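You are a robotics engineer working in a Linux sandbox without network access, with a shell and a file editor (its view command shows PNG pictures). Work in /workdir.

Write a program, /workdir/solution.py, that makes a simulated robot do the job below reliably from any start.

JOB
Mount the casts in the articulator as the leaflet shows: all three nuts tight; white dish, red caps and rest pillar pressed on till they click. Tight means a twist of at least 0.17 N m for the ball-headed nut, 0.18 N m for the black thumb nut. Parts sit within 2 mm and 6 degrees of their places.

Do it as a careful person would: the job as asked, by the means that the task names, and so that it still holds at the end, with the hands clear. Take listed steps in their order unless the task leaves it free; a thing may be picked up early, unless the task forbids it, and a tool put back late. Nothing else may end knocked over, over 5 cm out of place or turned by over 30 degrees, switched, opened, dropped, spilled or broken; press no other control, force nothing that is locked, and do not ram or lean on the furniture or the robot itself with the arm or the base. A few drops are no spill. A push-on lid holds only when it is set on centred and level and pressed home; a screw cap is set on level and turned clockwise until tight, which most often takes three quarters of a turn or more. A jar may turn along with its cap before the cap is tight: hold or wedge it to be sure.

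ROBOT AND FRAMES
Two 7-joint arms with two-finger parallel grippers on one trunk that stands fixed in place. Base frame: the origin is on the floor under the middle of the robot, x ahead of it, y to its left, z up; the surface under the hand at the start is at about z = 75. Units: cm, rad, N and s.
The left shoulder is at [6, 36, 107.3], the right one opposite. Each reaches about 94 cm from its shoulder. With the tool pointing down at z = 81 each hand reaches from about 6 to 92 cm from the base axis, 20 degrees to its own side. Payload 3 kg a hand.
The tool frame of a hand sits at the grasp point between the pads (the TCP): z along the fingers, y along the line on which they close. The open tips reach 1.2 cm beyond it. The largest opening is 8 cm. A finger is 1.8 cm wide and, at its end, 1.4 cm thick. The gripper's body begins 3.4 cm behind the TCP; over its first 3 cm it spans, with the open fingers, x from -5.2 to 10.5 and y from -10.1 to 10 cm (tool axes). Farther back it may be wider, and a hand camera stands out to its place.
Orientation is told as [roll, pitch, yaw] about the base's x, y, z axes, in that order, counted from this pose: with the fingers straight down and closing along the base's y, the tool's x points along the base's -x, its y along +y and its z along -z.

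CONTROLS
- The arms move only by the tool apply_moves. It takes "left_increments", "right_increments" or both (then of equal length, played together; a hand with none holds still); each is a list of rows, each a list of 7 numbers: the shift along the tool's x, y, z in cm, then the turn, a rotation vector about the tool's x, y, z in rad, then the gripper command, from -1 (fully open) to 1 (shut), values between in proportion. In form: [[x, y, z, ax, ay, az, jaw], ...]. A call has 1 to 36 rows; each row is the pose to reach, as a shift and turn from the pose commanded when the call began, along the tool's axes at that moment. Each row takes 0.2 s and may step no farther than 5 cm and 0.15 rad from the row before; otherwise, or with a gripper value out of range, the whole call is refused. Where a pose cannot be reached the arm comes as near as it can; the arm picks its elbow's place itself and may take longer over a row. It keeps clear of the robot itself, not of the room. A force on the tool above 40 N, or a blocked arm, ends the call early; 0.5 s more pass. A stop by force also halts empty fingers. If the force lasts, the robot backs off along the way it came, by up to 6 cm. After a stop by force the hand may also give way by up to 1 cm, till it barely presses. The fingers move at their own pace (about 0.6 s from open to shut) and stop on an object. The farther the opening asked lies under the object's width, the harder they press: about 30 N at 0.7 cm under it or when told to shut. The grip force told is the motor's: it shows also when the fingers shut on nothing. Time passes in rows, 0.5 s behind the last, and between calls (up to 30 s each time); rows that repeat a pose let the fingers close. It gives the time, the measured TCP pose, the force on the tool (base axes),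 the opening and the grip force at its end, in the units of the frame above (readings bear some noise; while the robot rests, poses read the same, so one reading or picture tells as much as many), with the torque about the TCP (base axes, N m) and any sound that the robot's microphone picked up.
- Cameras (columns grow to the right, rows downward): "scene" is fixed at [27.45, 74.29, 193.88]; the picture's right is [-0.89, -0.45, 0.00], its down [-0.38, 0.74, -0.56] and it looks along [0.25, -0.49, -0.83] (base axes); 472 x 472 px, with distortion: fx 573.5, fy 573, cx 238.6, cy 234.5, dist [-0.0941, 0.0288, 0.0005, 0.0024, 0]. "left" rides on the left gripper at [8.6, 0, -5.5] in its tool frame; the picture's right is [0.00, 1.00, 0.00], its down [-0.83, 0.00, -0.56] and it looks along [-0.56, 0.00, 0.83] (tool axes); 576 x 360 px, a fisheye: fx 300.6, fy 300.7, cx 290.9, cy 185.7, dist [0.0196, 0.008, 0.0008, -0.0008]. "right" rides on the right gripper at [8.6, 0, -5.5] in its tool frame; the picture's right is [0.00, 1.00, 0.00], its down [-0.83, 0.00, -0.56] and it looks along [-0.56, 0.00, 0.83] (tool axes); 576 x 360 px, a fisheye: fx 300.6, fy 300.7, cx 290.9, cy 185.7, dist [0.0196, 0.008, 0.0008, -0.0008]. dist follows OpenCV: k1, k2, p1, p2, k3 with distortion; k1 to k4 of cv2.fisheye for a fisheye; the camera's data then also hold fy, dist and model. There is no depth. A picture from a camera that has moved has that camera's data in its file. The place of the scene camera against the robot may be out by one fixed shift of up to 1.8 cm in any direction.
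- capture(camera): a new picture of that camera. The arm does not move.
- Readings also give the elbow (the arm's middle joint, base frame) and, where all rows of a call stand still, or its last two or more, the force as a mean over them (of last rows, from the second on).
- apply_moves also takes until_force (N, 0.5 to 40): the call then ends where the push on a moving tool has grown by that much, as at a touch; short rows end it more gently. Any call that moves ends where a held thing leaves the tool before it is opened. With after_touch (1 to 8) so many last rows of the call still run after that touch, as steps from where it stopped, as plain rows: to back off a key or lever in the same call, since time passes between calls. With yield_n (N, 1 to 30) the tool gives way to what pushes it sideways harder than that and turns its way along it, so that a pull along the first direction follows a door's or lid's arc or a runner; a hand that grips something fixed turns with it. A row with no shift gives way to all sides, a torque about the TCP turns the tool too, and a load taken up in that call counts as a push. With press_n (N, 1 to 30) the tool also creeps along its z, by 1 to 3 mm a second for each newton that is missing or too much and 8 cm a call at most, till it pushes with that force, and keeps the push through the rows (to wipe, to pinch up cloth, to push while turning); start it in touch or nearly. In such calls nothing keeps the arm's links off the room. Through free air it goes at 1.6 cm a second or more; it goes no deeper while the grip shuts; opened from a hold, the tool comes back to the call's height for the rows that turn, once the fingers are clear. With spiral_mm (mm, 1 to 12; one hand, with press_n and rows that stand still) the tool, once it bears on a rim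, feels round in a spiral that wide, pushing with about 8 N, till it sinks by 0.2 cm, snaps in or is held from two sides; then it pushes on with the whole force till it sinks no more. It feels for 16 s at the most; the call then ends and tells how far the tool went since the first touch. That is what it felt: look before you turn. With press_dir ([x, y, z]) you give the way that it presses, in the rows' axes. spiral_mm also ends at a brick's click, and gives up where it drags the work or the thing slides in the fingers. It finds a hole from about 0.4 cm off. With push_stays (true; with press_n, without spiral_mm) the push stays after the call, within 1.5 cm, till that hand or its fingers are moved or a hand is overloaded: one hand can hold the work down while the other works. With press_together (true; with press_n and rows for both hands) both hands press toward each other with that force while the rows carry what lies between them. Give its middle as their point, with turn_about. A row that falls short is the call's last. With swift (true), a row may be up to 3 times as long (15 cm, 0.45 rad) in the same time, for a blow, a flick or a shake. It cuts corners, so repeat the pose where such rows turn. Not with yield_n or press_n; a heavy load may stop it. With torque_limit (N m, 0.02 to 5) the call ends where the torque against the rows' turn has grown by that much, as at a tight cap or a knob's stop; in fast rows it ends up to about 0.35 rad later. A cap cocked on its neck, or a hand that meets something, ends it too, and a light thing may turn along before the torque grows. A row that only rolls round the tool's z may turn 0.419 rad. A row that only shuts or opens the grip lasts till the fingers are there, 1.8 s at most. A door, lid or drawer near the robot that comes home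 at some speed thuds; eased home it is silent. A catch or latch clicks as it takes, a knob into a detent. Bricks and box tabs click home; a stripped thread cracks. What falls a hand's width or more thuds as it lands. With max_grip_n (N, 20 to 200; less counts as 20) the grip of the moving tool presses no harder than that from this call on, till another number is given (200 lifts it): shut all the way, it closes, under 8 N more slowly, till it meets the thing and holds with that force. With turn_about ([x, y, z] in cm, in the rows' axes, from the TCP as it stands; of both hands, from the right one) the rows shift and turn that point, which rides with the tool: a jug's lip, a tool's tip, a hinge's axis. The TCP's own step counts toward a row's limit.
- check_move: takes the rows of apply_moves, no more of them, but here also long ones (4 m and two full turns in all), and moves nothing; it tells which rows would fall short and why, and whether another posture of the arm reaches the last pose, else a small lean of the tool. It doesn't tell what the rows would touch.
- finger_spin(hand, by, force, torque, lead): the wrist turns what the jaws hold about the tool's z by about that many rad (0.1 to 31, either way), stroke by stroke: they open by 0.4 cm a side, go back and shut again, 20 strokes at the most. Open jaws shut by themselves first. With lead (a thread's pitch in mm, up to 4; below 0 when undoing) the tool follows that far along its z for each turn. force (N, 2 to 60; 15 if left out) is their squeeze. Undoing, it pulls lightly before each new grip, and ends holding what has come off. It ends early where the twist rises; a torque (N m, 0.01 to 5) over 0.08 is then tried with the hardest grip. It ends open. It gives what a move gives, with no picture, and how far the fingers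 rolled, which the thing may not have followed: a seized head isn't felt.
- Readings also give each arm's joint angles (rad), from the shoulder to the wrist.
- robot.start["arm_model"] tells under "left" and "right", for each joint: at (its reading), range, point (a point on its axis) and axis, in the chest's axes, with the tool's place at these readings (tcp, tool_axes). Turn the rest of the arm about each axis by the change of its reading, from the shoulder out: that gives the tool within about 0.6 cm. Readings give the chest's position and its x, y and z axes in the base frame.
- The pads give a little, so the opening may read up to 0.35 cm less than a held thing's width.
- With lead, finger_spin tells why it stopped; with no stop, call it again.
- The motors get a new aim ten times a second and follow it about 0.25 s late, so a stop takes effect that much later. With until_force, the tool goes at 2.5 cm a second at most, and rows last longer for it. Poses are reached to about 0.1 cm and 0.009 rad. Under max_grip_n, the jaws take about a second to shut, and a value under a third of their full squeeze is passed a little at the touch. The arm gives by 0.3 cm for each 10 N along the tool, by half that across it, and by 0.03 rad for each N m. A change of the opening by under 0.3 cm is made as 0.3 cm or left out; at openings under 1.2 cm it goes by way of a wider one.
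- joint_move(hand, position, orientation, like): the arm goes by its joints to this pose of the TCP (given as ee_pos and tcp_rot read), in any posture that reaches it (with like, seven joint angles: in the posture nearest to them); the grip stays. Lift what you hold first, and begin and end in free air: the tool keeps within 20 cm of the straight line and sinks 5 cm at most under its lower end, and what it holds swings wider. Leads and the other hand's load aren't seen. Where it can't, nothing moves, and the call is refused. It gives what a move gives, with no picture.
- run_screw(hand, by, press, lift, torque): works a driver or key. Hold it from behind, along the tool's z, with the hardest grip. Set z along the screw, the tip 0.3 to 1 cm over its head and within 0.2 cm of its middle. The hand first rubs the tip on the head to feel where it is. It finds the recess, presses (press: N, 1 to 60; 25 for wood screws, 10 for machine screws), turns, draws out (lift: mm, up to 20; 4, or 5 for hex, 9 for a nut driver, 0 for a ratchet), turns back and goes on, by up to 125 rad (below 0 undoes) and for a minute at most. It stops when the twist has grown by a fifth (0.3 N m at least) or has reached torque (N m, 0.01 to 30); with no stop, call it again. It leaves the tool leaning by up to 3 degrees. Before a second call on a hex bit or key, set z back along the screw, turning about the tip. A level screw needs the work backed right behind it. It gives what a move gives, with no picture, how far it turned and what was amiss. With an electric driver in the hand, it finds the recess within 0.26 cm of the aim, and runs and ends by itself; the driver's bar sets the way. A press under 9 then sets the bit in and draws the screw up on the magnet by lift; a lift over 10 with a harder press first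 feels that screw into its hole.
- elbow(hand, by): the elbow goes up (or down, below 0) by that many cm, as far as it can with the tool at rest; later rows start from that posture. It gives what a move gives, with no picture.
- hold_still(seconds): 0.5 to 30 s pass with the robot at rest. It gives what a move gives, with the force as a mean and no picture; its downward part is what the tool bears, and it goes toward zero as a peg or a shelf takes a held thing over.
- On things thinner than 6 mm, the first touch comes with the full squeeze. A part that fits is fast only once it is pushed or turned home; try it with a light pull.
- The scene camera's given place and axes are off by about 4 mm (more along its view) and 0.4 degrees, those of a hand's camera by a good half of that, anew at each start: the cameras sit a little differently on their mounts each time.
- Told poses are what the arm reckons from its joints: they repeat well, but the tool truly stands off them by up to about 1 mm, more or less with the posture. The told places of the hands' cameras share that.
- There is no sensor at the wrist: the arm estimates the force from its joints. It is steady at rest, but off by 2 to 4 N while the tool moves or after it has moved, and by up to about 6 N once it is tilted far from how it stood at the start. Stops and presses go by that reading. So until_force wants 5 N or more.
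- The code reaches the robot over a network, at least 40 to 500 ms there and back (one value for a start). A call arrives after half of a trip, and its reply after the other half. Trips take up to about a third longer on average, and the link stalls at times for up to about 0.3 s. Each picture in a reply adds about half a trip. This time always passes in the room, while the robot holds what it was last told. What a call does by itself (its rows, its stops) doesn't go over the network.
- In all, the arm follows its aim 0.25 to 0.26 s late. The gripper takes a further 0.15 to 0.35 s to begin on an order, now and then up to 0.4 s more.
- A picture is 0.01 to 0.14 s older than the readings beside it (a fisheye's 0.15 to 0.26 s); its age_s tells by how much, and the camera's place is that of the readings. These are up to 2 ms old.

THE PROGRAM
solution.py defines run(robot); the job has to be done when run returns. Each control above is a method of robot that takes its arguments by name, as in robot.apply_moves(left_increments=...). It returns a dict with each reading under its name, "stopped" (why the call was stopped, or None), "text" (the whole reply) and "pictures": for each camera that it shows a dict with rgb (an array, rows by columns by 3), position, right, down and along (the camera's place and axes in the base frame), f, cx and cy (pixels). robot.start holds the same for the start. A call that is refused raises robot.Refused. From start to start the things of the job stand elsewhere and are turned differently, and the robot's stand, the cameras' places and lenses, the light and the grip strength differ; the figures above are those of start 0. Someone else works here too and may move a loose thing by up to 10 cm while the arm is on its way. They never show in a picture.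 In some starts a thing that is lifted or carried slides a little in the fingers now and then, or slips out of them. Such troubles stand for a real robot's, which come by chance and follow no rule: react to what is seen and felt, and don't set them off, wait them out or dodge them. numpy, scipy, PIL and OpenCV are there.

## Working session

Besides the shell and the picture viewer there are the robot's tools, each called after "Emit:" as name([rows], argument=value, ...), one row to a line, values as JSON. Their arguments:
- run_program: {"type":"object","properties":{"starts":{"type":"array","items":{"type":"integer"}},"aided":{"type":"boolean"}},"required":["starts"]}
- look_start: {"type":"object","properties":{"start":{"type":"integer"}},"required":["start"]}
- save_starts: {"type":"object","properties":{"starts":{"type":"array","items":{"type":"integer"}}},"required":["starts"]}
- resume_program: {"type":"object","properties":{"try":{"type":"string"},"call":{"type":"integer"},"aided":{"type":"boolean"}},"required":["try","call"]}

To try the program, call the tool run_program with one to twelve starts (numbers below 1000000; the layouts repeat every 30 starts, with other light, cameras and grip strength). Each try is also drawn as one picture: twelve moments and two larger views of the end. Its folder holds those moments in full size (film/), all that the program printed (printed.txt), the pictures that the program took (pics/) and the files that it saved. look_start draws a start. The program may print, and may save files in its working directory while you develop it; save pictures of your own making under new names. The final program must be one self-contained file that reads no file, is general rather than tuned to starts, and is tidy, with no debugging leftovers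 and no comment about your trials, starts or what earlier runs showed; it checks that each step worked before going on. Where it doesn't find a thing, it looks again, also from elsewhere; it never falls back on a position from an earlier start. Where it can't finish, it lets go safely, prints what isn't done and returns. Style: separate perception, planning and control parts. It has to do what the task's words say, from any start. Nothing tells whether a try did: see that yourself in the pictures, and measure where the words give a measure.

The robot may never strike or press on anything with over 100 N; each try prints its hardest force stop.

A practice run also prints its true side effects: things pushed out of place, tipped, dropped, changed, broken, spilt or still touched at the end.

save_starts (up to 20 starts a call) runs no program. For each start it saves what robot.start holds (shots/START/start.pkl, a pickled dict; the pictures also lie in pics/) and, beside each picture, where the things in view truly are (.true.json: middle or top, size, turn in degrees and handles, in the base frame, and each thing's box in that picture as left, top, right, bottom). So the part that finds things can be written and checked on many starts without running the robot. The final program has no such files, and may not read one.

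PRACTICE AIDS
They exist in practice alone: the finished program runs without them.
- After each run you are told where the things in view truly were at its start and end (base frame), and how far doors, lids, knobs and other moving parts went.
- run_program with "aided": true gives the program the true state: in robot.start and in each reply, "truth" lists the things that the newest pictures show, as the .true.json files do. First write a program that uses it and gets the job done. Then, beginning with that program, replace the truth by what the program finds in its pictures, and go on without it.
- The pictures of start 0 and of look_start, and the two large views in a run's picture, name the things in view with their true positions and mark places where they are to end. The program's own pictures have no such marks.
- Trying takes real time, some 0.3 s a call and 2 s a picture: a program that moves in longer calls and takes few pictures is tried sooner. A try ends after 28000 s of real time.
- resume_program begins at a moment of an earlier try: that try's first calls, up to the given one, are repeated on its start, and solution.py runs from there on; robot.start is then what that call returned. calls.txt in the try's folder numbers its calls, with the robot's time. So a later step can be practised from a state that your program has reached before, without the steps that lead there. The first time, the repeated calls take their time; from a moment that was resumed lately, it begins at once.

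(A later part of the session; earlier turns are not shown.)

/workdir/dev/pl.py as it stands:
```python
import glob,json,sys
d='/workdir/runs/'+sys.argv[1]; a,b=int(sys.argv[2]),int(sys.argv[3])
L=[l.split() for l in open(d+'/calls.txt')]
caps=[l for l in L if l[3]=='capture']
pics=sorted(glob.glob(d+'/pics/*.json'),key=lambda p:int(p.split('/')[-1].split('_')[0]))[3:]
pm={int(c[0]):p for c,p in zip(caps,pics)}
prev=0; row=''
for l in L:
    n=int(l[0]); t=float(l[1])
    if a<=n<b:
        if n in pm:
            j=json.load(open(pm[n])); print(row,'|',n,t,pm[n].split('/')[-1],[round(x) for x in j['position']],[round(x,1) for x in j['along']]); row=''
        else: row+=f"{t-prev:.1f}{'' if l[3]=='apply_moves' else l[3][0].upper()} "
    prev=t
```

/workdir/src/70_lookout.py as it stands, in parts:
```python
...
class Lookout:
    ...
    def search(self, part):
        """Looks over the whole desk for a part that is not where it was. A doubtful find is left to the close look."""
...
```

Emit:
run_program(starts=[214,216,218,220,221,225,229,233,235,238])

```text
start 214: the program ran to its end; ended at 1458 s after 576 calls; force stops 0; side effects: none; picture: runs/032_start214/film.png
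truly, at the start (base frame, cm): lower articulator frame middle [77.2, 7.5, 76.5], turned -92.0 degrees; square post middle [82.5, 43.0, 80.2], turned -90.0 degrees; square post middle [82.5, 36.5, 80.2], turned -90.0 degrees; cross brace middle [82.5, 28.5, 77.0], turned -90.0 degrees; blue mounting plate middle [71.6, 52.5, 75.8], turned -55.0 degrees; yellow mounted cast middle [72.7, 34.0, 77.6], turned -90.0 degrees; red wax bite middle [55.7, 25.9, 76.3], turned -21.0 degrees; blue mounted cast middle [93.1, 46.9, 77.1], turned 77.0 degrees; orange mounting plate middle [63.3, 10.6, 76.4], turned 36.0 degrees; upper articulator frame middle [77.5, -18.2, 77.5], turned 90.0 degrees; incisal pin middle [82.0, -30.2, 82.1], turned -90.0 degrees; ball-headed nut middle [61.9, -31.2, 77.2], turned 82.0 degrees; ball-headed nut middle [62.2, -41.5, 76.4], turned 65.0 degrees; black thumb nut middle [53.6, -30.1, 76.2], turned -111.0 degrees; white incisal dish middle [55.1, 15.5, 75.7], turned 2.0 degrees; red joint cap middle [57.4, 0.7, 75.7], turned -35.0 degrees
truly, at the end (base frame, cm): lower articulator frame middle [60.9, 9.0, 76.5], turned -90.0 degrees; square post middle [66.8, 4.4, 81.0], turned -95.0 degrees; square post middle [66.8, 13.6, 81.0], turned -94.0 degrees; cross brace middle [66.8, 9.0, 84.0], turned -90.0 degrees; blue mounting plate middle [61.2, 9.0, 77.4], turned -90.0 degrees; yellow mounted cast middle [60.9, 9.0, 79.4], turned -90.0 degrees; red wax bite middle [60.6, 8.9, 81.4], turned -89.0 degrees; blue mounted cast middle [60.8, 8.9, 83.7], turned -89.0 degrees; orange mounting plate middle [61.1, 8.9, 86.7], turned -179.0 degrees; upper articulator frame middle [60.8, 9.0, 87.3], turned -90.0 degrees; incisal pin middle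 [54.9, 9.0, 84.1], turned -145.0 degrees; ball-headed nut middle [66.8, 13.6, 85.8], turned 90.0 degrees; ball-headed nut middle [66.8, 4.4, 85.8], turned 146.0 degrees; black thumb nut middle [61.1, 8.9, 87.9], turned -10.0 degrees; white incisal dish middle [55.0, 9.0, 77.3], turned -53.0 degrees; red joint cap middle [66.7, 13.6, 88.0], turned -95.0 degrees
The casts are mounted.

start 216: the program ran to its end; ended at 1453 s after 606 calls; force stops 0; side effects: none; picture: runs/032_start216/film.png
truly, at the start (base frame, cm): lower articulator frame middle [74.1, 5.5, 76.5], turned -90.0 degrees; square post middle [79.9, 47.4, 80.2], turned -88.0 degrees; square post middle [80.2, 40.9, 80.2], turned -88.0 degrees; cross brace middle [80.5, 32.9, 77.0], turned -88.0 degrees; blue mounting plate middle [55.4, 29.3, 76.6], turned -166.0 degrees; yellow mounted cast middle [70.6, 38.0, 77.6], turned -88.0 degrees; red wax bite middle [90.6, 38.8, 75.5], turned -173.0 degrees; blue mounted cast middle [58.1, 11.1, 77.1], turned -2.0 degrees; orange mounting plate middle [73.3, 16.7, 76.4], turned 172.0 degrees; upper articulator frame middle [75.9, -11.2, 76.8], turned 176.0 degrees; incisal pin middle [82.0, -28.0, 82.1], turned -94.0 degrees; ball-headed nut middle [56.7, -9.3, 77.2], turned -97.0 degrees; ball-headed nut middle [57.4, -38.0, 76.4], turned -164.0 degrees; black thumb nut middle [72.5, -40.6, 75.6], turned -20.0 degrees; white incisal dish middle [54.3, -17.5, 76.3], turned -92.0 degrees; red joint cap middle [55.9, -27.0, 76.5], turned -67.0 degrees
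truly, at the end (base frame, cm): lower articulator frame middle [60.7, 4.9, 76.5], turned -90.0 degrees; square post middle [66.6, 0.4, 81.0], turned -4.0 degrees; square post middle [66.6, 9.6, 81.0], turned -94.0 degrees; cross brace middle [66.6, 5.0, 84.0], turned -89.0 degrees; blue mounting plate middle [61.0, 4.9, 77.4], turned 0.0 degrees; yellow mounted cast middle [60.8, 4.9, 79.4], turned -90.0 degrees; red wax bite middle [60.5, 4.9, 81.4], turned -90.0 degrees; blue mounted cast middle [60.7, 4.9, 83.7], turned -89.0 degrees; orange mounting plate middle [61.0, 5.0, 86.7], turned -178.0 degrees; upper articulator frame middle [60.7, 4.9, 87.3], turned -90.0 degrees; incisal pin middle [54.7, 4.9, 84.1], turned 163.0 degrees; ball-headed nut middle [66.6, 9.6, 85.8], turned -49.0 degrees; ball-headed nut middle [66.6, 0.4, 85.8], turned -31.0 degrees; black thumb nut middle [61.0, 5.0, 87.9], turned 111.0 degrees; white incisal dish middle [54.8, 4.9, 77.3], turned -87.0 degrees; red joint cap middle [66.5, 0.3, 88.0], turned -75.0 degrees
Trying again: the blue cast has moved.
The casts are mounted.

start 218: the program ran to its end; ended at 1538 s after 570 calls; force stops 0; side effects: none; picture: runs/032_start218/film.png
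truly, at the start (base frame, cm): lower articulator frame middle [70.4, -1.8, 76.5], turned -82.0 degrees; square post middle [77.5, 33.0, 80.2], turned -90.0 degrees; square post middle [77.5, 26.5, 80.2], turned -90.0 degrees; cross brace middle [77.5, 18.5, 77.0], turned -90.0 degrees; blue mounting plate middle [49.5, 10.6, 76.5], turned -60.0 degrees; yellow mounted cast middle [67.7, 24.0, 77.6], turned -90.0 degrees; red wax bite middle [66.3, 45.2, 75.5], turned -56.0 degrees; blue mounted cast middle [56.3, 37.1, 77.9], turned -38.0 degrees; orange mounting plate middle [50.7, -3.6, 76.4], turned 34.0 degrees; upper articulator frame middle [67.7, -20.3, 77.3], turned 154.0 degrees; incisal pin middle [77.5, -40.5, 82.1], turned -90.0 degrees; ball-headed nut middle [65.1, -36.1, 77.2], turned 29.0 degrees; ball-headed nut middle [93.9, -37.1, 76.4], turned 100.0 degrees; black thumb nut middle [79.9, -31.3, 76.4], turned 165.0 degrees; white incisal dish middle [65.1, -42.1, 76.5], turned -160.0 degrees; red joint cap middle [51.9, -19.0, 76.5], turned 38.0 degrees
truly, at the end (base frame, cm): lower articulator frame middle [62.7, 0.7, 76.5], turned -81.0 degrees; square post middle [69.2, -3.0, 81.0], turned 4.0 degrees; square post middle [67.7, 6.1, 81.0], turned 4.0 degrees; cross brace middle [68.5, 1.6, 84.0], turned -81.0 degrees; blue mounting plate middle [62.9, 0.7, 77.4], turned 99.0 degrees; yellow mounted cast middle [62.7, 0.6, 79.4], turned -81.0 degrees; red wax bite middle [62.5, 0.6, 81.4], turned -81.0 degrees; blue mounted cast middle [62.6, 0.7, 83.7], turned -81.0 degrees; orange mounting plate middle [62.8, 0.7, 86.7], turned 99.0 degrees; upper articulator frame middle [62.6, 0.6, 87.3], turned -81.0 degrees; incisal pin middle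 [56.6, -0.2, 84.1], turned -13.0 degrees; ball-headed nut middle [67.7, 6.1, 85.8], turned 66.0 degrees; ball-headed nut middle [69.1, -3.0, 85.8], turned 88.0 degrees; black thumb nut middle [62.8, 0.7, 87.9], turned -44.0 degrees; white incisal dish middle [56.8, -0.2, 77.3], turned -100.0 degrees; red joint cap middle [67.6, 6.1, 88.0], turned -65.0 degrees
Trying again: the hands had no room to move the ball-headed nut.
The casts are mounted.

start 220: the program ran to its end; ended at 1668 s after 592 calls; force stops 0; side effects: none; picture: runs/032_start220/film.png
truly, at the start (base frame, cm): lower articulator frame middle [65.7, 9.4, 76.5], turned -79.0 degrees; square post middle [72.3, 47.0, 80.2], turned -89.0 degrees; square post middle [72.4, 40.5, 80.2], turned -89.0 degrees; cross brace middle [72.5, 32.5, 77.0], turned -89.0 degrees; blue mounting plate middle [86.4, 41.8, 75.8], turned 97.0 degrees; yellow mounted cast middle [62.7, 37.8, 77.6], turned -89.0 degrees; red wax bite middle [65.3, 49.5, 76.3], turned -39.0 degrees; blue mounted cast middle [43.3, 43.7, 77.6], turned -149.0 degrees; orange mounting plate middle [52.4, 26.0, 77.2], turned 106.0 degrees; upper articulator frame middle [67.2, -10.7, 77.3], turned -46.0 degrees; incisal pin middle [72.5, -30.5, 82.1], turned -90.0 degrees; ball-headed nut middle [71.9, -23.9, 77.2], turned 24.0 degrees; ball-headed nut middle [45.9, -13.2, 77.2], turned -135.0 degrees; black thumb nut middle [63.9, -34.0, 76.4], turned 161.0 degrees; white incisal dish middle [49.2, -39.1, 75.7], turned 56.0 degrees; red joint cap middle [69.0, -42.4, 75.7], turned -145.0 degrees
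truly, at the end (base frame, cm): lower articulator frame middle [58.1, 5.9, 76.5], turned -80.0 degrees; square post middle [64.7, 2.5, 81.0], turned -84.0 degrees; square post middle [63.0, 11.5, 81.0], turned 6.0 degrees; cross brace middle [63.8, 7.0, 84.0], turned -79.0 degrees; blue mounting plate middle [58.3, 5.9, 77.4], turned 101.0 degrees; yellow mounted cast middle [58.0, 5.9, 79.4], turned -79.0 degrees; red wax bite middle [57.8, 5.8, 81.4], turned -79.0 degrees; blue mounted cast middle [58.0, 5.8, 83.7], turned -79.0 degrees; orange mounting plate middle [58.2, 5.9, 86.7], turned -168.0 degrees; upper articulator frame middle [58.0, 5.9, 87.3], turned -80.0 degrees; incisal pin middle [52.1, 4.9, 84.1], turned -105.0 degrees; ball-headed nut middle [64.6, 2.5, 85.8], turned 105.0 degrees; ball-headed nut middle [63.0, 11.5, 85.8], turned -26.0 degrees; black thumb nut middle [58.2, 5.9, 87.9], turned -14.0 degrees; white incisal dish middle [52.2, 4.9, 77.3], turned -21.0 degrees; red joint cap middle [64.6, 2.5, 88.0], turned 124.0 degrees
The casts are mounted.

start 221: the program ran to its end; ended at 1253 s after 500 calls; force stops 0; side effects: none; picture: runs/032_start221/film.png
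truly, at the start (base frame, cm): lower articulator frame middle [61.4, -1.2, 76.5], turned -96.0 degrees; square post middle [65.7, 32.1, 80.2], turned -88.0 degrees; square post middle [65.9, 25.6, 80.2], turned -88.0 degrees; cross brace middle [66.2, 17.6, 77.0], turned -88.0 degrees; blue mounting plate middle [74.9, 43.9, 75.8], turned 130.0 degrees; yellow mounted cast middle [56.3, 22.9, 77.6], turned -88.0 degrees; red wax bite middle [47.7, 11.9, 76.3], turned -145.0 degrees; blue mounted cast middle [54.9, 32.5, 77.9], turned 30.0 degrees; orange mounting plate middle [37.6, 11.8, 77.1], turned 120.0 degrees; upper articulator frame middle [63.0, -19.7, 77.1], turned 179.0 degrees; incisal pin middle [66.5, -40.4, 82.1], turned -94.0 degrees; ball-headed nut middle [40.8, -20.9, 77.2], turned 7.0 degrees; ball-headed nut middle [54.1, -41.5, 77.2], turned 22.0 degrees; black thumb nut middle [46.2, -10.2, 75.6], turned 160.0 degrees; white incisal dish middle [38.4, -30.8, 76.2], turned -23.0 degrees; red joint cap middle [50.4, 1.5, 75.7], turned -2.0 degrees
truly, at the end (base frame, cm): lower articulator frame middle [61.4, -1.2, 76.5], turned -96.0 degrees; square post middle [66.7, -6.4, 81.0], turned -101.0 degrees; square post middle [67.8, 2.8, 81.0], turned -101.0 degrees; cross brace middle [67.3, -1.7, 84.0], turned -96.0 degrees; blue mounting plate middle [61.6, -1.2, 77.4], turned 175.0 degrees; yellow mounted cast middle [61.4, -1.2, 79.4], turned -95.0 degrees; red wax bite middle [61.1, -1.2, 81.4], turned -95.0 degrees; blue mounted cast middle [61.3, -1.1, 83.7], turned -95.0 degrees; orange mounting plate middle [61.6, -1.2, 86.7], turned 85.0 degrees; upper articulator frame middle [61.4, -1.1, 87.3], turned -96.0 degrees; incisal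 pin middle [55.4, -0.5, 84.1], turned -35.0 degrees; ball-headed nut middle [67.8, 2.8, 85.8], turned 99.0 degrees; ball-headed nut middle [66.7, -6.4, 85.8], turned 108.0 degrees; black thumb nut middle [61.6, -1.2, 87.9], turned -126.0 degrees; white incisal dish middle [55.5, -0.5, 77.3], turned -23.0 degrees; red joint cap middle [67.7, 2.8, 88.0], turned -35.0 degrees
The casts are mounted.

start 225: the program ran to its end; ended at 1446 s after 598 calls; force stops 0; side effects: none; picture: runs/032_start225/film.png
truly, at the start (base frame, cm): lower articulator frame middle [70.4, -3.5, 76.5], turned -90.0 degrees; square post middle [78.0, 33.6, 80.2], turned -95.0 degrees; square post middle [77.4, 27.1, 80.2], turned -95.0 degrees; cross brace middle [76.6, 19.2, 77.0], turned -95.0 degrees; blue mounting plate middle [69.4, 14.7, 76.6], turned 26.0 degrees; yellow mounted cast middle [67.4, 25.6, 77.6], turned -95.0 degrees; red wax bite middle [53.3, -3.2, 75.5], turned -128.0 degrees; blue mounted cast middle [49.9, 20.4, 77.9], turned 79.0 degrees; orange mounting plate middle [52.8, 40.0, 77.2], turned -91.0 degrees; upper articulator frame middle [66.5, -22.2, 77.5], turned -169.0 degrees; incisal pin middle [77.5, -40.5, 82.1], turned -90.0 degrees; ball-headed nut middle [46.0, -23.9, 75.9], turned 81.0 degrees; ball-headed nut middle [48.3, -35.8, 76.8], turned -48.0 degrees; black thumb nut middle [81.8, 0.9, 75.6], turned 144.0 degrees; white incisal dish middle [81.3, -33.6, 76.5], turned -41.0 degrees; red joint cap middle [66.2, -36.2, 76.5], turned -54.0 degrees
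truly, at the end (base frame, cm): lower articulator frame middle [62.5, 0.0, 76.5], turned -90.0 degrees; square post middle [68.3, -4.6, 81.0], turned -95.0 degrees; square post middle [68.3, 4.6, 81.0], turned -4.0 degrees; cross brace middle [68.3, 0.0, 84.0], turned -90.0 degrees; blue mounting plate middle [62.7, 0.0, 77.4], turned 1.0 degrees; yellow mounted cast middle [62.4, -0.1, 79.4], turned -89.0 degrees; red wax bite middle [62.2, 0.0, 81.4], turned -89.0 degrees; blue mounted cast middle [62.3, 0.0, 83.7], turned -89.0 degrees; orange mounting plate middle [62.6, 0.0, 86.7], turned 2.0 degrees; upper articulator frame middle [62.4, -0.1, 87.3], turned -89.0 degrees; incisal pin middle [56.4, -0.1, 84.1], turned -145.0 degrees; ball-headed nut middle [68.3, 4.6, 85.8], turned 89.0 degrees; ball-headed nut middle [68.3, -4.6, 85.8], turned -29.0 degrees; black thumb nut middle [62.6, 0.0, 87.9], turned 88.0 degrees; white incisal dish middle [56.5, 0.0, 77.3], turned -164.0 degrees; red joint cap middle [68.3, -4.6, 88.0], turned -146.0 degrees
The casts are mounted.

start 229: the program ran to its end; ended at 1392 s after 554 calls; force stops 0; side effects: none; picture: runs/032_start229/film.png
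truly, at the start (base frame, cm): lower articulator frame middle [70.2, -4.3, 76.5], turned -81.0 degrees; square post middle [78.8, 31.9, 80.2], turned -94.0 degrees; square post middle [78.4, 25.5, 80.2], turned -94.0 degrees; cross brace middle [77.8, 17.5, 77.0], turned -94.0 degrees; blue mounting plate middle [47.7, 19.6, 76.2], turned -134.0 degrees; yellow mounted cast middle [68.5, 23.7, 77.6], turned -94.0 degrees; red wax bite middle [67.8, 43.4, 75.5], turned -67.0 degrees; blue mounted cast middle [69.5, 9.2, 77.9], turned 120.0 degrees; orange mounting plate middle [54.9, 38.3, 77.2], turned -87.0 degrees; upper articulator frame middle [70.4, -23.2, 77.6], turned -90.0 degrees; incisal pin middle [77.0, -38.5, 82.1], turned -90.0 degrees; ball-headed nut middle [59.0, -32.3, 77.2], turned -161.0 degrees; ball-headed nut middle [60.4, -21.6, 77.2], turned -179.0 degrees; black thumb nut middle [57.4, -8.4, 75.6], turned -117.0 degrees; white incisal dish middle [53.2, 2.2, 75.7], turned 83.0 degrees; red joint cap middle [88.3, -38.2, 75.7], turned -69.0 degrees
truly, at the end (base frame, cm): lower articulator frame middle [52.8, -7.1, 76.5], turned -75.0 degrees; square post middle [59.7, -10.0, 81.0], turned -79.0 degrees; square post middle [57.2, -1.1, 81.0], turned 11.0 degrees; cross brace middle [58.4, -5.5, 84.0], turned -74.0 degrees; blue mounting plate middle [53.0, -7.0, 77.4], turned 16.0 degrees; yellow mounted cast middle [52.8, -7.1, 79.4], turned -75.0 degrees; red wax bite middle [52.5, -7.1, 81.4], turned -75.0 degrees; blue mounted cast middle [52.7, -7.1, 83.7], turned -75.0 degrees; orange mounting plate middle [52.9, -7.0, 86.7], turned 17.0 degrees; upper articulator frame middle [52.7, -7.1, 87.3], turned -75.0 degrees; incisal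 pin middle [46.9, -8.7, 84.1], turned 173.0 degrees; ball-headed nut middle [59.6, -10.0, 85.8], turned -82.0 degrees; ball-headed nut middle [57.2, -1.1, 85.8], turned 158.0 degrees; black thumb nut middle [52.9, -7.0, 87.9], turned -96.0 degrees; white incisal dish middle [47.1, -8.6, 77.3], turned 109.0 degrees; red joint cap middle [59.6, -10.0, 88.0], turned 137.0 degrees
The casts are mounted.

start 233: the program ran to its end; ended at 1647 s after 651 calls; force stops 0; side effects: none; picture: runs/032_start233/film.png
truly, at the start (base frame, cm): lower articulator frame middle [49.7, -3.3, 76.5], turned -86.0 degrees; square post middle [56.4, 32.6, 80.2], turned -88.0 degrees; square post middle [56.6, 26.1, 80.2], turned -88.0 degrees; cross brace middle [56.9, 18.1, 77.0], turned -88.0 degrees; blue mounting plate middle [56.3, 47.5, 75.8], turned 129.0 degrees; yellow mounted cast middle [46.9, 23.3, 77.6], turned -88.0 degrees; red wax bite middle [38.5, 10.6, 76.3], turned 13.0 degrees; blue mounted cast middle [31.2, 18.5, 77.9], turned 114.0 degrees; orange mounting plate middle [34.4, 36.2, 77.2], turned 155.0 degrees; upper articulator frame middle [67.6, -40.7, 76.3], turned 161.0 degrees; incisal pin middle [57.5, -40.5, 82.1], turned -90.0 degrees; ball-headed nut middle [30.0, -35.8, 77.2], turned -144.0 degrees; ball-headed nut middle [56.2, -47.2, 76.4], turned -110.0 degrees; white incisal dish middle [36.7, -45.4, 76.3], turned 22.0 degrees; red joint cap middle [59.8, -16.3, 76.2], turned 100.0 degrees; red joint cap middle [34.2, -4.1, 75.7], turned 28.0 degrees
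truly, at the end (base frame, cm): lower articulator frame middle [49.7, -3.3, 76.5], turned -86.0 degrees; square post middle [55.9, -7.5, 81.0], turned 0.0 degrees; square post middle [55.2, 1.7, 81.0], turned 0.0 degrees; cross brace middle [55.5, -2.8, 84.0], turned -85.0 degrees; blue mounting plate middle [49.9, -3.3, 77.4], turned -86.0 degrees; yellow mounted cast middle [49.7, -3.3, 79.4], turned -86.0 degrees; red wax bite middle [49.4, -3.3, 81.4], turned -86.0 degrees; blue mounted cast middle [49.6, -3.3, 83.7], turned -85.0 degrees; orange mounting plate middle [49.9, -3.3, 86.7], turned -175.0 degrees; upper articulator frame middle [49.6, -3.4, 87.3], turned -85.0 degrees; incisal pin middle [43.8, -3.9, 84.1], turned -128.0 degrees; ball-headed nut middle [55.2, 1.7, 85.8], turned -84.0 degrees; ball-headed nut middle [55.9, -7.5, 85.8], turned -25.0 degrees; black thumb nut middle [49.9, -3.3, 87.9], turned -48.0 degrees; white incisal dish middle [43.8, -3.7, 77.3], turned -62.0 degrees; red joint cap middle [55.9, -7.5, 88.0], turned -8.0 degrees
Trying again: the left arm stopped on its way (stopped in row 6 (left hand): the held thing left the tool; the commanded pose is now the measured one).
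Trying again: the fingers met something over the ball-headed nut.
Trying again: the yellow cast has moved.
Trying again: the left arm stopped on its way (stopped in row 8 (left hand): the held thing left the tool; the commanded pose is now the measured one).
Trying again: the right arm stopped on its way (stopped in row 2 (right hand): the held thing left the tool; the commanded pose is now the measured one).
The casts are mounted.

start 235: the program ran to its end; ended at 1482 s after 570 calls; force stops 0; side effects: none; picture: runs/032_start235/film.png
truly, at the start (base frame, cm): lower articulator frame middle [71.0, 8.3, 76.5], turned -98.0 degrees; square post middle [75.0, 44.5, 80.2], turned -87.0 degrees; square post middle [75.3, 38.0, 80.2], turned -87.0 degrees; cross brace middle [75.7, 30.0, 77.0], turned -87.0 degrees; blue mounting plate middle [85.7, 49.5, 75.8], turned -86.0 degrees; yellow mounted cast middle [65.7, 35.0, 77.6], turned -87.0 degrees; red wax bite middle [56.5, 8.8, 75.5], turned -81.0 degrees; blue mounted cast middle [67.7, 49.6, 77.9], turned -28.0 degrees; orange mounting plate middle [51.1, 28.6, 77.3], turned 125.0 degrees; upper articulator frame middle [70.8, -15.0, 77.6], turned -90.0 degrees; incisal pin middle [77.4, -30.3, 82.1], turned -90.0 degrees; ball-headed nut middle [68.9, -41.8, 76.4], turned 60.0 degrees; ball-headed nut middle [49.7, -23.2, 77.2], turned 138.0 degrees; black thumb nut middle [59.3, -15.0, 76.4], turned -136.0 degrees; white incisal dish middle [64.1, -2.7, 75.7], turned 152.0 degrees; red joint cap middle [52.3, -18.9, 76.5], turned -174.0 degrees
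truly, at the end (base frame, cm): lower articulator frame middle [56.8, 8.0, 76.5], turned -90.0 degrees; square post middle [62.7, 3.4, 81.0], turned -95.0 degrees; square post middle [62.7, 12.6, 81.0], turned -94.0 degrees; cross brace middle [62.7, 8.1, 84.0], turned -90.0 degrees; blue mounting plate middle [57.0, 8.0, 77.4], turned -90.0 degrees; yellow mounted cast middle [56.8, 8.0, 79.5], turned -92.0 degrees; red wax bite middle [56.5, 8.1, 81.4], turned -92.0 degrees; blue mounted cast middle [56.7, 8.1, 83.7], turned -92.0 degrees; orange mounting plate middle [57.0, 8.1, 86.7], turned -92.0 degrees; upper articulator frame middle [56.7, 8.1, 87.3], turned -90.0 degrees; incisal pin middle [50.6, 8.1, 84.1], turned 146.0 degrees; ball-headed nut middle [62.6, 3.4, 85.8], turned 139.0 degrees; ball-headed nut middle [62.6, 12.6, 85.8], turned -70.0 degrees; black thumb nut middle [57.0, 8.1, 87.9], turned 2.0 degrees; white incisal dish middle [50.9, 8.0, 77.3], turned 44.0 degrees; red joint cap middle [62.6, 12.7, 87.9], turned 36.0 degrees
Trying again: the hands had no room to move the rest pillar.
Trying again: the rest pillar has moved.
Trying again: the rest pillar has moved.
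Trying again: the rest pillar has moved.
Trying again: the rest pillar has moved.
Trying again: the rest pillar has moved.
Trying again: the rest pillar has moved.
Trying again: the rest pillar has moved.
Stopped: the rest pillar has moved. Not done: rest pillar.

start 238: the program ran to its end; ended at 1551 s after 625 calls; force stops 0; side effects: none; picture: runs/032_start238/film.png
truly, at the start (base frame, cm): lower articulator frame middle [72.6, 2.7, 76.5], turned -101.0 degrees; square post middle [76.6, 35.8, 80.2], turned -93.0 degrees; square post middle [76.2, 29.3, 80.2], turned -93.0 degrees; cross brace middle [75.7, 21.3, 77.0], turned -93.0 degrees; blue mounting plate middle [67.5, 39.5, 76.6], turned 18.0 degrees; yellow mounted cast middle [66.3, 27.4, 77.6], turned -93.0 degrees; red wax bite middle [57.2, 6.4, 75.5], turned 178.0 degrees; blue mounted cast middle [54.4, 24.2, 77.9], turned 158.0 degrees; orange mounting plate middle [65.9, 19.5, 77.2], turned 9.0 degrees; upper articulator frame middle [72.9, -15.2, 77.3], turned -117.0 degrees; incisal pin middle [78.4, -34.8, 82.1], turned -90.0 degrees; ball-headed nut middle [69.7, -46.4, 76.4], turned -132.0 degrees; ball-headed nut middle [77.7, -28.4, 77.2], turned 36.0 degrees; black thumb nut middle [56.5, -25.7, 76.4], turned 98.0 degrees; white incisal dish middle [73.5, -39.0, 76.5], turned -137.0 degrees; red joint cap middle [59.9, -0.7, 75.7], turned -12.0 degrees
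truly, at the end (base frame, cm): lower articulator frame middle [61.8, 5.9, 76.5], turned -101.0 degrees; square post middle [66.7, 0.2, 81.0], turned -106.0 degrees; square post middle [68.5, 9.3, 81.0], turned -105.0 degrees; cross brace middle [67.6, 4.8, 84.0], turned -101.0 degrees; blue mounting plate middle [62.1, 5.9, 77.4], turned 169.0 degrees; yellow mounted cast middle [61.8, 5.9, 79.4], turned -101.0 degrees; red wax bite middle [61.6, 6.0, 81.4], turned -101.0 degrees; blue mounted cast middle [61.8, 5.9, 83.7], turned -99.0 degrees; orange mounting plate middle [62.1, 5.9, 86.7], turned 80.0 degrees; upper articulator frame middle [61.8, 5.8, 87.3], turned -101.0 degrees; incisal pin middle [56.0, 7.0, 84.1], turned 109.0 degrees; ball-headed nut middle [66.7, 0.2, 85.8], turned 6.0 degrees; ball-headed nut middle [68.5, 9.3, 85.8], turned 84.0 degrees; black thumb nut middle [62.1, 5.9, 87.9], turned -153.0 degrees; white incisal dish middle [56.0, 7.0, 77.3], turned 125.0 degrees; red joint cap middle [68.4, 9.3, 88.0], turned -89.0 degrees
Trying again: the right arm stopped on its way (stopped in row 9 (right hand): the held thing left the tool; the commanded pose is now the measured one).
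Trying again: the blue plate has slipped out of the fingers.
Trying again: the right arm stopped on its way (stopped in row 4 (right hand): the held thing left the tool; the commanded pose is now the measured one).
Trying again: the rest pillar has slipped out of the fingers.
The casts are mounted.
```

```bash
cd /workdir; python3 - <<'E'
import cv2, numpy as np, glob, re
ims=[]
for s in (214,216,218,220,221,225,229,233,238,235):
    fs=sorted((f for f in glob.glob(f'runs/032_start{s}/pics/*.png') if 'scene' not in f), key=lambda f:int(re.search(r'/(\d+)_',f.split('pics')[1])[1]))
    im=cv2.imread(fs[-1]); h,w=im.shape[:2]; im=cv2.resize(im,(640,400),interpolation=cv2.INTER_CUBIC)
    cv2.putText(im,str(s),(5,25),0,0.8,(0,255,255),2); ims.append(im)
cv2.imwrite('view/ends032.png',np.vstack([np.hstack(ims[k:k+3]) for k in (0,3,6)]))
E
ls runs/032_start235/film; python3 dev/pl.py 032_start235 490 570 | cut -c1-160; cat dev/jp.py
```

```text
00_0s.png
01_66s.png
02_98s.png
03_148s.png
04_214s.png
05_269s.png
06_414s.png
07_567s.png
08_827s.png
09_1177s.png
10_1309s.png
11_1482s.png
6.1  | 491 1309.3 541_right.json [54, -39, 88] [0.5, 0.1, -0.8]
1.3 1.4J 3.1  | 495 1315.3 545_right.json [62, -45, 88] [0.0, 0.6, -0.8]
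4.9  | 497 1320.5 547_right.json [55, -39, 88] [0.5, 0.1, -0.8]
3.4  | 499 1324.1 549_right.json [62, -45, 88] [0.0, 0.6, -0.8]
4.9 1.2 1.1 2.3 1.7 1.5 4.5  | 507 1341.5 557_right.json [56, -40, 88] [0.5, 0.1, -0.8]
3.5  | 509 1345.2 559_right.json [64, -46, 88] [-0.0, 0.6, -0.8]
4.6  | 511 1350.0 561_right.json [49, -42, 98] [0.5, 0.1, -0.8]
4.3  | 513 1354.5 563_right.json [66, -46, 102] [-0.1, 0.3, -0.9]
4.9  | 515 1359.7 565_right.json [56, -40, 88] [0.5, 0.1, -0.8]
1.3 1.3J 3.2  | 519 1365.7 569_right.json [64, -46, 88] [-0.0, 0.6, -0.8]
4.9  | 521 1370.8 571_right.json [61, -40, 89] [-0.0, -0.0, -1.0]
5.4  | 523 1376.4 573_right.json [58, -32, 88] [0.4, -0.4, -0.8]
3.4  | 525 1380.0 576_right.json [56, -42, 88] [0.5, 0.3, -0.8]
5.1  | 527 1385.3 578_right.json [58, -32, 88] [0.4, -0.4, -0.8]
3.4  | 529 1388.9 580_right.json [56, -42, 88] [0.5, 0.3, -0.8]
3.8  | 531 1392.9 582_right.json [61, -40, 89] [-0.0, -0.0, -1.0]
5.3  | 533 1398.4 584_right.json [58, -32, 88] [0.4, -0.4, -0.8]
3.4  | 535 1402.0 586_right.json [56, -42, 88] [0.5, 0.3, -0.8]
3.9  | 537 1406.1 588_right.json [61, -40, 89] [-0.0, -0.0, -1.0]
5.3  | 539 1411.6 590_right.json [58, -32, 88] [0.4, -0.4, -0.8]
3.5  | 541 1415.3 592_right.json [56, -42, 88] [0.5, 0.3, -0.8]
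3.9  | 543 1419.4 594_right.json [61, -40, 89] [-0.0, -0.0, -1.0]
5.3  | 545 1425.0 596_right.json [58, -32, 88] [0.4, -0.4, -0.8]
3.4  | 547 1428.7 598_right.json [56, -42, 88] [0.5, 0.3, -0.8]
3.9  | 549 1432.8 600_right.json [61, -40, 89] [-0.0, -0.0, -1.0]
5.3  | 551 1438.3 602_right.json [58, -32, 88] [0.4, -0.4, -0.8]
3.5  | 553 1442.0 604_right.json [56, -42, 88] [0.5, 0.3, -0.8]
5.1  | 555 1447.3 606_right.json [58, -32, 88] [0.4, -0.4, -0.8]
3.4  | 557 1450.9 608_right.json [56, -42, 88] [0.5, 0.3, -0.8]
3.9  | 559 1455.0 611_right.json [61, -40, 89] [-0.0, -0.0, -1.0]
5.4  | 561 1460.6 613_right.json [58, -32, 88] [0.4, -0.4, -0.8]
3.5  | 563 1464.3 615_right.json [56, -42, 88] [0.5, 0.3, -0.8]
5.1  | 565 1469.6 617_right.json [58, -32, 88] [0.4, -0.4, -0.8]
3.4  | 567 1473.2 619_right.json [56, -42, 88] [0.5, 0.3, -0.8]
3.7  | 569 1477.2 621_right.json [61, -40, 89] [-0.0, -0.0, -1.0]
"""pictures of a final (unrecorded) run, from its png and json files"""
from lib import *
import json, warnings; warnings.simplefilter('ignore')
_st=pickle.load(open('/workdir/shots/0/start.pkl','rb')); MOUNT=Arm(FakeRobot(_st),'right').mount
class Run:
    def __init__(s,name):
        s.d='/workdir/runs/'+name; s.cams={n:Camera() for n in('left','right')}
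        s.names=[p.split('/')[-1][:-5] for p in sorted(glob.glob(s.d+'/pics/*.json'),key=lambda p:int(p.split('/')[-1].split('_')[0]))[3:]]
        pics=[s.pic(n) for n in s.names[:12]]
        for c in s.cams.values():
            own=[p for p in pics if p.camera is c]; learn_table_tone(own); calibrate_on_fingers(own[-1])
        s.survey=pics; s.desk=find_desk(pics)
    def pic(s,n,opening=8.0):
        if isinstance(n,int): n=next(x for x in s.names if int(x.split('_')[0])==n)
        j=json.load(open(f'{s.d}/pics/{n}.json')); j['rgb']=cv2.imread(f'{s.d}/pics/{n}.png')[...,::-1]
        p=Picture(j,np.eye(4),opening,s.cams[n.split('_')[1]]); p.tool=p.told@inverse(MOUNT); return p
```

View /workdir/view/ends032.png

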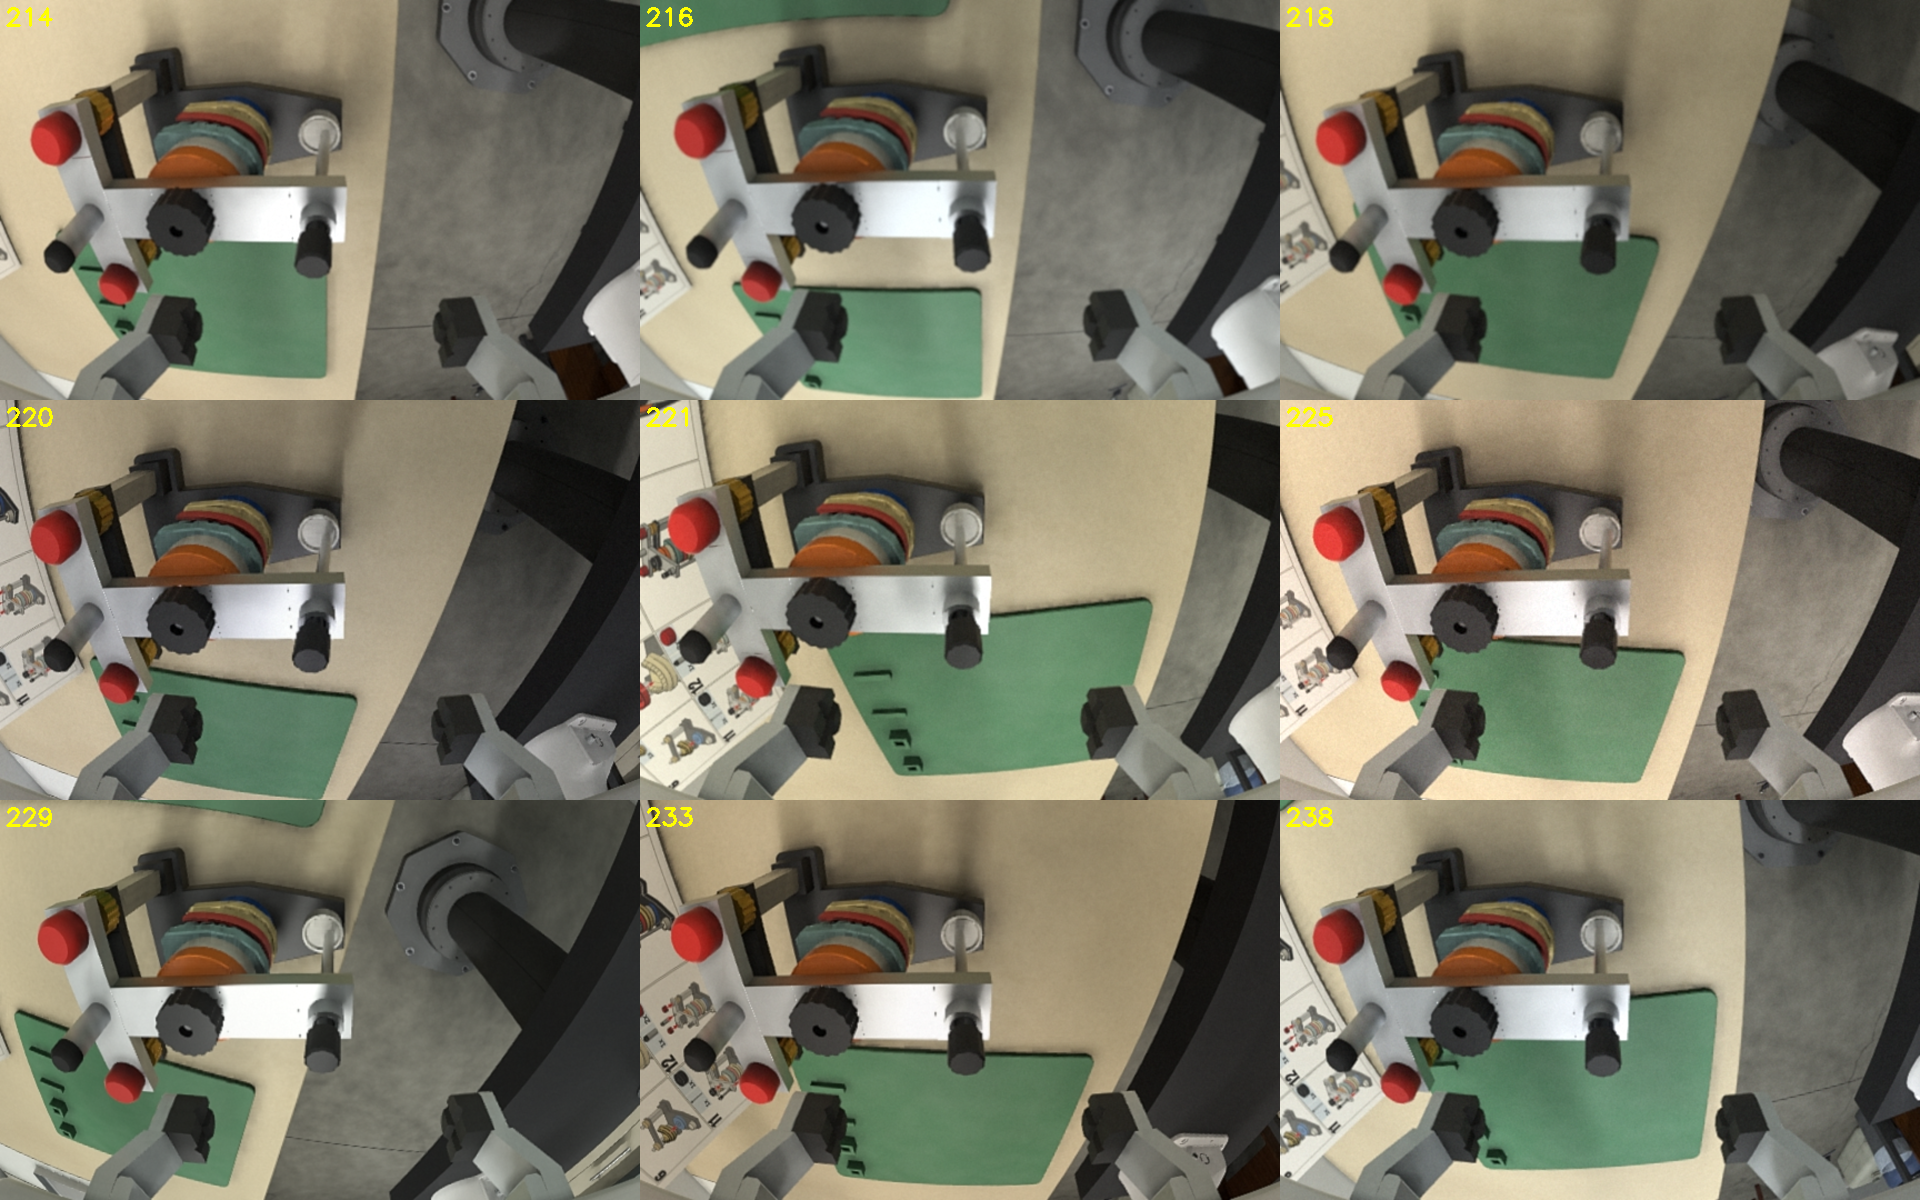

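```bash
cd /workdir; python3 - <<'E'
import cv2, numpy as np
ims=[]
for n in (549,559,569,571,578,580,582,619,621):
    im=cv2.imread(f'runs/032_start235/pics/{n}_right.png'); im=cv2.resize(im,(640,400),interpolation=cv2.INTER_CUBIC)
    cv2.putText(im,str(n),(5,25),0,0.8,(0,255,255),2); ims.append(im)
cv2.imwrite('view/p235.png',np.vstack([np.hstack(ims[k:k+3]) for k in (0,3,6)]))
E
cat dev/t53.py; sed -n '/^class Finder/,/^class Scene/p' src/40_finder.py; grep -n -A14 '^PILLAR' src/20_parts.py
```

```text
from jp import *
R=Run('029_start203')
for a,b,z in ((112,114,-1),(153,155,-1),(193,196,-1),(834,836,-1)):
    pics=[R.pic(a),R.pic(b)]; c=pics[1].eye+13.5*pics[1].pose[:3,2]
    F=Finder(pics,R.desk,[],c); p=F.find(DISH); e=p.pose if p.pose[1,2]*z>0 else flipped(DISH,p.pose)
    q=F.find(DISH,shifted(e,[.3,.2,0])); print(a,p.pose[:3,2].round(2),q.pose[:3,2].round(2),round(q.rating,2))
R=Run('029_start190'); ax=about_z(-79.4*DEG); fr=pose_at(np.array([57.9,5.8,76.55])-ax@LOWER.shape.middle,ax)
sc=Scene(R.desk,Part(LOWER,fr,1.0),[],[Part(s.kind,pose_at(s.place)) for s in LEAFLET[:11]]); ims=[]
for pair in ((411,415),(417,419),(402,404)):
    pics=[R.pic(k) for k in pair]
    for s in LEAFLET[11:]:
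        p=Part(s.kind,fr@pose_at(np.add(s.place,UP*(s.entry if s.twist or s.clicks else 0))))
        sc.mounted=[Part(t.kind,pose_at(t.place)) for t in LEAFLET[:11+(s.kind is not UPPER)]]
        f=find_perched(sc,p,pics); print(pair,s.kind.name,sc.is_perched(p),round(f.rating,2),(f.middle-p.middle).round(2),round(tilt_of(f.pose)/DEG))
class Finder:
    """Looks for loose parts in a set of pictures, leaving out what is known to be something else."""

    def __init__(self, pictures, desk, known=(), around=None):
        self.pictures, self.desk = pictures, desk
        whole = (desk.front - 4, desk.right - 4), (desk.front + 66, desk.left + 4)
        self.bounds = whole if around is None else (around[:2] - 18, around[:2] + 18)
        self.known, self.views = [], {}
        self.masks = [picture.clear for picture in pictures]
        for part in known:
            self.take(part)

    def take(self, part):
        self.known.append(part)
        self.masks = [p.without(mask, part.kind.shape.bodies, part.pose) for p, mask in zip(self.pictures, self.masks)]

    def placed(self, rest, place, yaw):
        return pose_at([*place[:2], self.desk.level(place)], about_z(yaw)) @ rest

    def depth(self, kind, pose):
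        """How deep the part would be sunk into the desk; below 0 if it would hover."""
        corners = apply(pose, kind.shape.corners)
        return np.max(np.where(self.desk.inside_mats(corners) > 0.8, MAT_Z, TABLE_Z) - corners[:, 2])

    def guesses(self, kind, rest, count):
        """The places and turns at which the part's outline, seen from above, best fits its colours."""
        shape = kind.shape
        bodies = [apply(rest, body) for body, paint in zip(shape.bodies, shape.paints)
                  if rest[2, 2] < 0.9 or (paint and set(paint) <= set(kind.colours))]
        low, top = np.vstack(bodies)[:, 2].min(), np.vstack(bodies)[:, 2].max()
        z = round(2 * (TABLE_Z + 0.5 + top - min(0.4 * (top - low), 0.9))) / 2
        if z not in self.views:
            self.views[z] = PlanView(self.pictures, z, *self.bounds)
        view, yaws, scores = self.views[z], yaws_of(kind, rest), []
        share, seen = view.share(kind.colours, self.masks)
        for yaw in yaws:
            outlines = [(body @ about_z(yaw).T)[:, :2] for body in bodies]
            ring = view.stencil(outlines, 1.3) - view.stencil(outlines, 0.5)
            scores.append(view.mean_under(share, seen, view.stencil(outlines)) - view.mean_under(share, seen, ring, 0.2))
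        places = view.place(*np.indices(share.shape))
        score, yaw = np.max(scores, 0) * (self.desk.room(places) > 0.8), yaws[np.argmax(scores, 0)]
        found = []
        for _ in range(count):
            cell = np.unravel_index(score.argmax(), score.shape)
            if score[cell] < 0.12:
                break
            found.append(self.placed(rest, places[cell], yaw[cell]))
            score[np.linalg.norm(places - places[cell], axis=-1) < 0.6 * min(shape.radius, 5)] = 0
        return found

    def _views_of(self, kind, pose):
        chosen = best_views(self.pictures, kind.shape, pose, 3)
        return [self.pictures[k] for k in chosen], [self.masks[k] for k in chosen]

    def judge(self, kind, guess, lean=0.15):
        """The part that results when the guess is fitted to the pictures."""
        pictures, masks = self._views_of(kind, guess)
        part = Part(kind, guess)
        if not pictures:
            return part
        near = [other.blocker for other in self.known if np.linalg.norm(other.middle - part.middle) < 16]
        distance = np.linalg.norm(part.middle - pictures[0].eye)
        schedule = COARSE + FINE[1:] if distance < 25 else SURVEY
        lean = min(lean, 0.015) if part.in_holder else lean
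        fit = fit_shape(kind.shape, guess, pictures, belief([1.0, 1.0, 0.3], [lean, lean, 0.3]), near, schedule, limit=200)
        middle = apply(fit.pose, kind.shape.middle)[None]
        if any(shape.solids.distance(apply(inverse(pose), middle))[0] < 0.2 for shape, pose in near):
            return part
        upside_down = fit.pose[2, 2] < -0.7 and not kind.reversible
        odds = 1.0 if not upside_down else 1.7 if shows_hollow(kind, fit.pose, pictures) else 0.85
        odds *= 1.25 if kind.polished and part.in_holder else 1.0
        odds /= 1 + (max(self.depth(kind, fit.pose) - 0.015 * distance, 0) / 0.5) ** 2
        rating = odds * fit.score * colour_agreement(kind, fit.pose, pictures, masks) * min(1.0, 2 * fit.seen)
        return Part(kind, fit.pose, rating)

    def likeliest(self, kind, poses, count):
        return sorted(poses, key=lambda pose: -colour_agreement(kind, pose, *self._views_of(kind, pose)))[:count]

    def variants(self, part, rests):
        """Other poses that the part might have at about its place."""
        kind, poses = part.kind, []
        for rest in rests:
            poses += self.likeliest(kind, [self.placed(rest, part.middle, yaw) for yaw in yaws_of(kind, rest)], 2)
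        if kind.symmetry == 1:
            poses += self.likeliest(kind, [part.pose @ pose_at([0, 0, 0], about_z(yaw)) for yaw in yaws_of(kind, rests[0])], 3)
        return poses + self.leanings(part, poses[0])

    def leanings(self, part, pose):
        """The pose tipped to four sides, if the part may lie on the edge of a mat."""
        radius = part.kind.shape.radius
        if part.kind.slender or abs(self.desk.inside_mats(part.middle)) > radius:
            return []
        return [turned_about(pose, turn([*axis, 0]), part.middle) for axis in circle(min(0.45, 0.7 / radius), sides=4)]

    def flat_rivals(self, part):
        """For a part that seems to lie askew: what results if it is taken to lie flat, a little to each side."""
        flat = at_rest(part.kind, part.pose)
        if gap_between(flat, part.pose)[1] < 0.05:
            return []
        return [self.judge(part.kind, shifted(flat, [x, y, self.depth(part.kind, flat)]), 0.01) for x, y in circle(0.45, sides=4)]

    def levelled(self, part):
        """The part lying quite flat, if it does so within what the pictures can tell, and not sunk into the desk."""
        flat = at_rest(part.kind, part.pose)
        if gap_between(flat, part.pose)[1] < 0.1 / part.kind.shape.radius:
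            part = self.judge(part.kind, flat, 0.003)
        return Part(part.kind, shifted(part.pose, max(self.depth(part.kind, part.pose), 0) * UP), part.rating)

    def right_way_round(self, part):
        """A lying part, turned end for end if its ends then fit better."""
        kind = part.kind
        if part.in_holder:
            return part
        pictures = self._views_of(kind, part.pose)[0]
        ways = part, self.judge(kind, flipped(kind, part.pose))
        best = max(ways, key=lambda way: fit_shape(kind.ends, way.pose, pictures, belief(0.03, 0.005)).score)
        return Part(kind, best.pose, part.rating)

    def as_expected(self, part, expected):
        """A part on its side, turned end for end if it was expected so and the pictures hardly tell its ends apart."""
        if expected is None or abs(expected[2, 2]) > 0.3 or expected[:3, 2] @ part.pose[:3, 2] > -0.7:
            return part
        other = self.judge(part.kind, flipped(part.kind, part.pose))
        return other if other.rating > 0.85 * part.rating else part

    def find(self, kind, expected=None, thorough=False):
        """The best candidate for a part of this kind, or None."""
        rests = kind.rests if thorough or kind.shape.radius < 2.5 else kind.rests[:1]
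        poses = [pose for rest in rests for pose in self.likeliest(kind, self.guesses(kind, rest, 12), 3)]
        poses += [] if expected is None else [expected]
        if not poses:
            return None
        parts = sorted((self.judge(kind, pose) for pose in poses), key=lambda part: -part.rating)
        rivals = [part for part in parts if np.linalg.norm(part.middle - parts[0].middle) > 2
                  and part.rating > 0.5 * parts[0].rating]
        parts += [self.judge(kind, pose) for part in parts[:1] + rivals[:1] for pose in self.variants(part, rests)]
        best = max(parts, key=lambda part: part.rating)
        parts += [self.judge(kind, pose) for pose in [best.pose] + self.leanings(best, best.pose)]
        best = max(parts, key=lambda part: part.rating)
        best = self.right_way_round(best) if kind.ends else self.as_expected(best, expected)
        return self.levelled(max([best] + self.flat_rivals(best), key=lambda part: part.rating))


@dataclass
class Scene:
207:PILLAR = Kind('rest pillar', pillar(), PALE + ('dark',), (Grip((0, 0, 2.9), 1.38), Grip((0, 0, 2.2), 1.38)), 0,
208-              makeshift=tuple(Grip((0, 0, 1.94), 3.88, (0.0,), rise) for rise in LENGTHWISE))
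209-
210-
211-@dataclass(frozen=True)
212-class Step:
213-    """The mounting of one part."""
214-    kind: Kind
215-    place: tuple            # of its origin, in the lower frame's axes
216-    entry: float            # how far over that place it meets its seat
217-    seat: Kind = LOWER      # the part that guides it
218-    clicks: bool = False
219-    twist: float = 0.0      # N m from which it is tight, if it is screwed down
220-
221-
```

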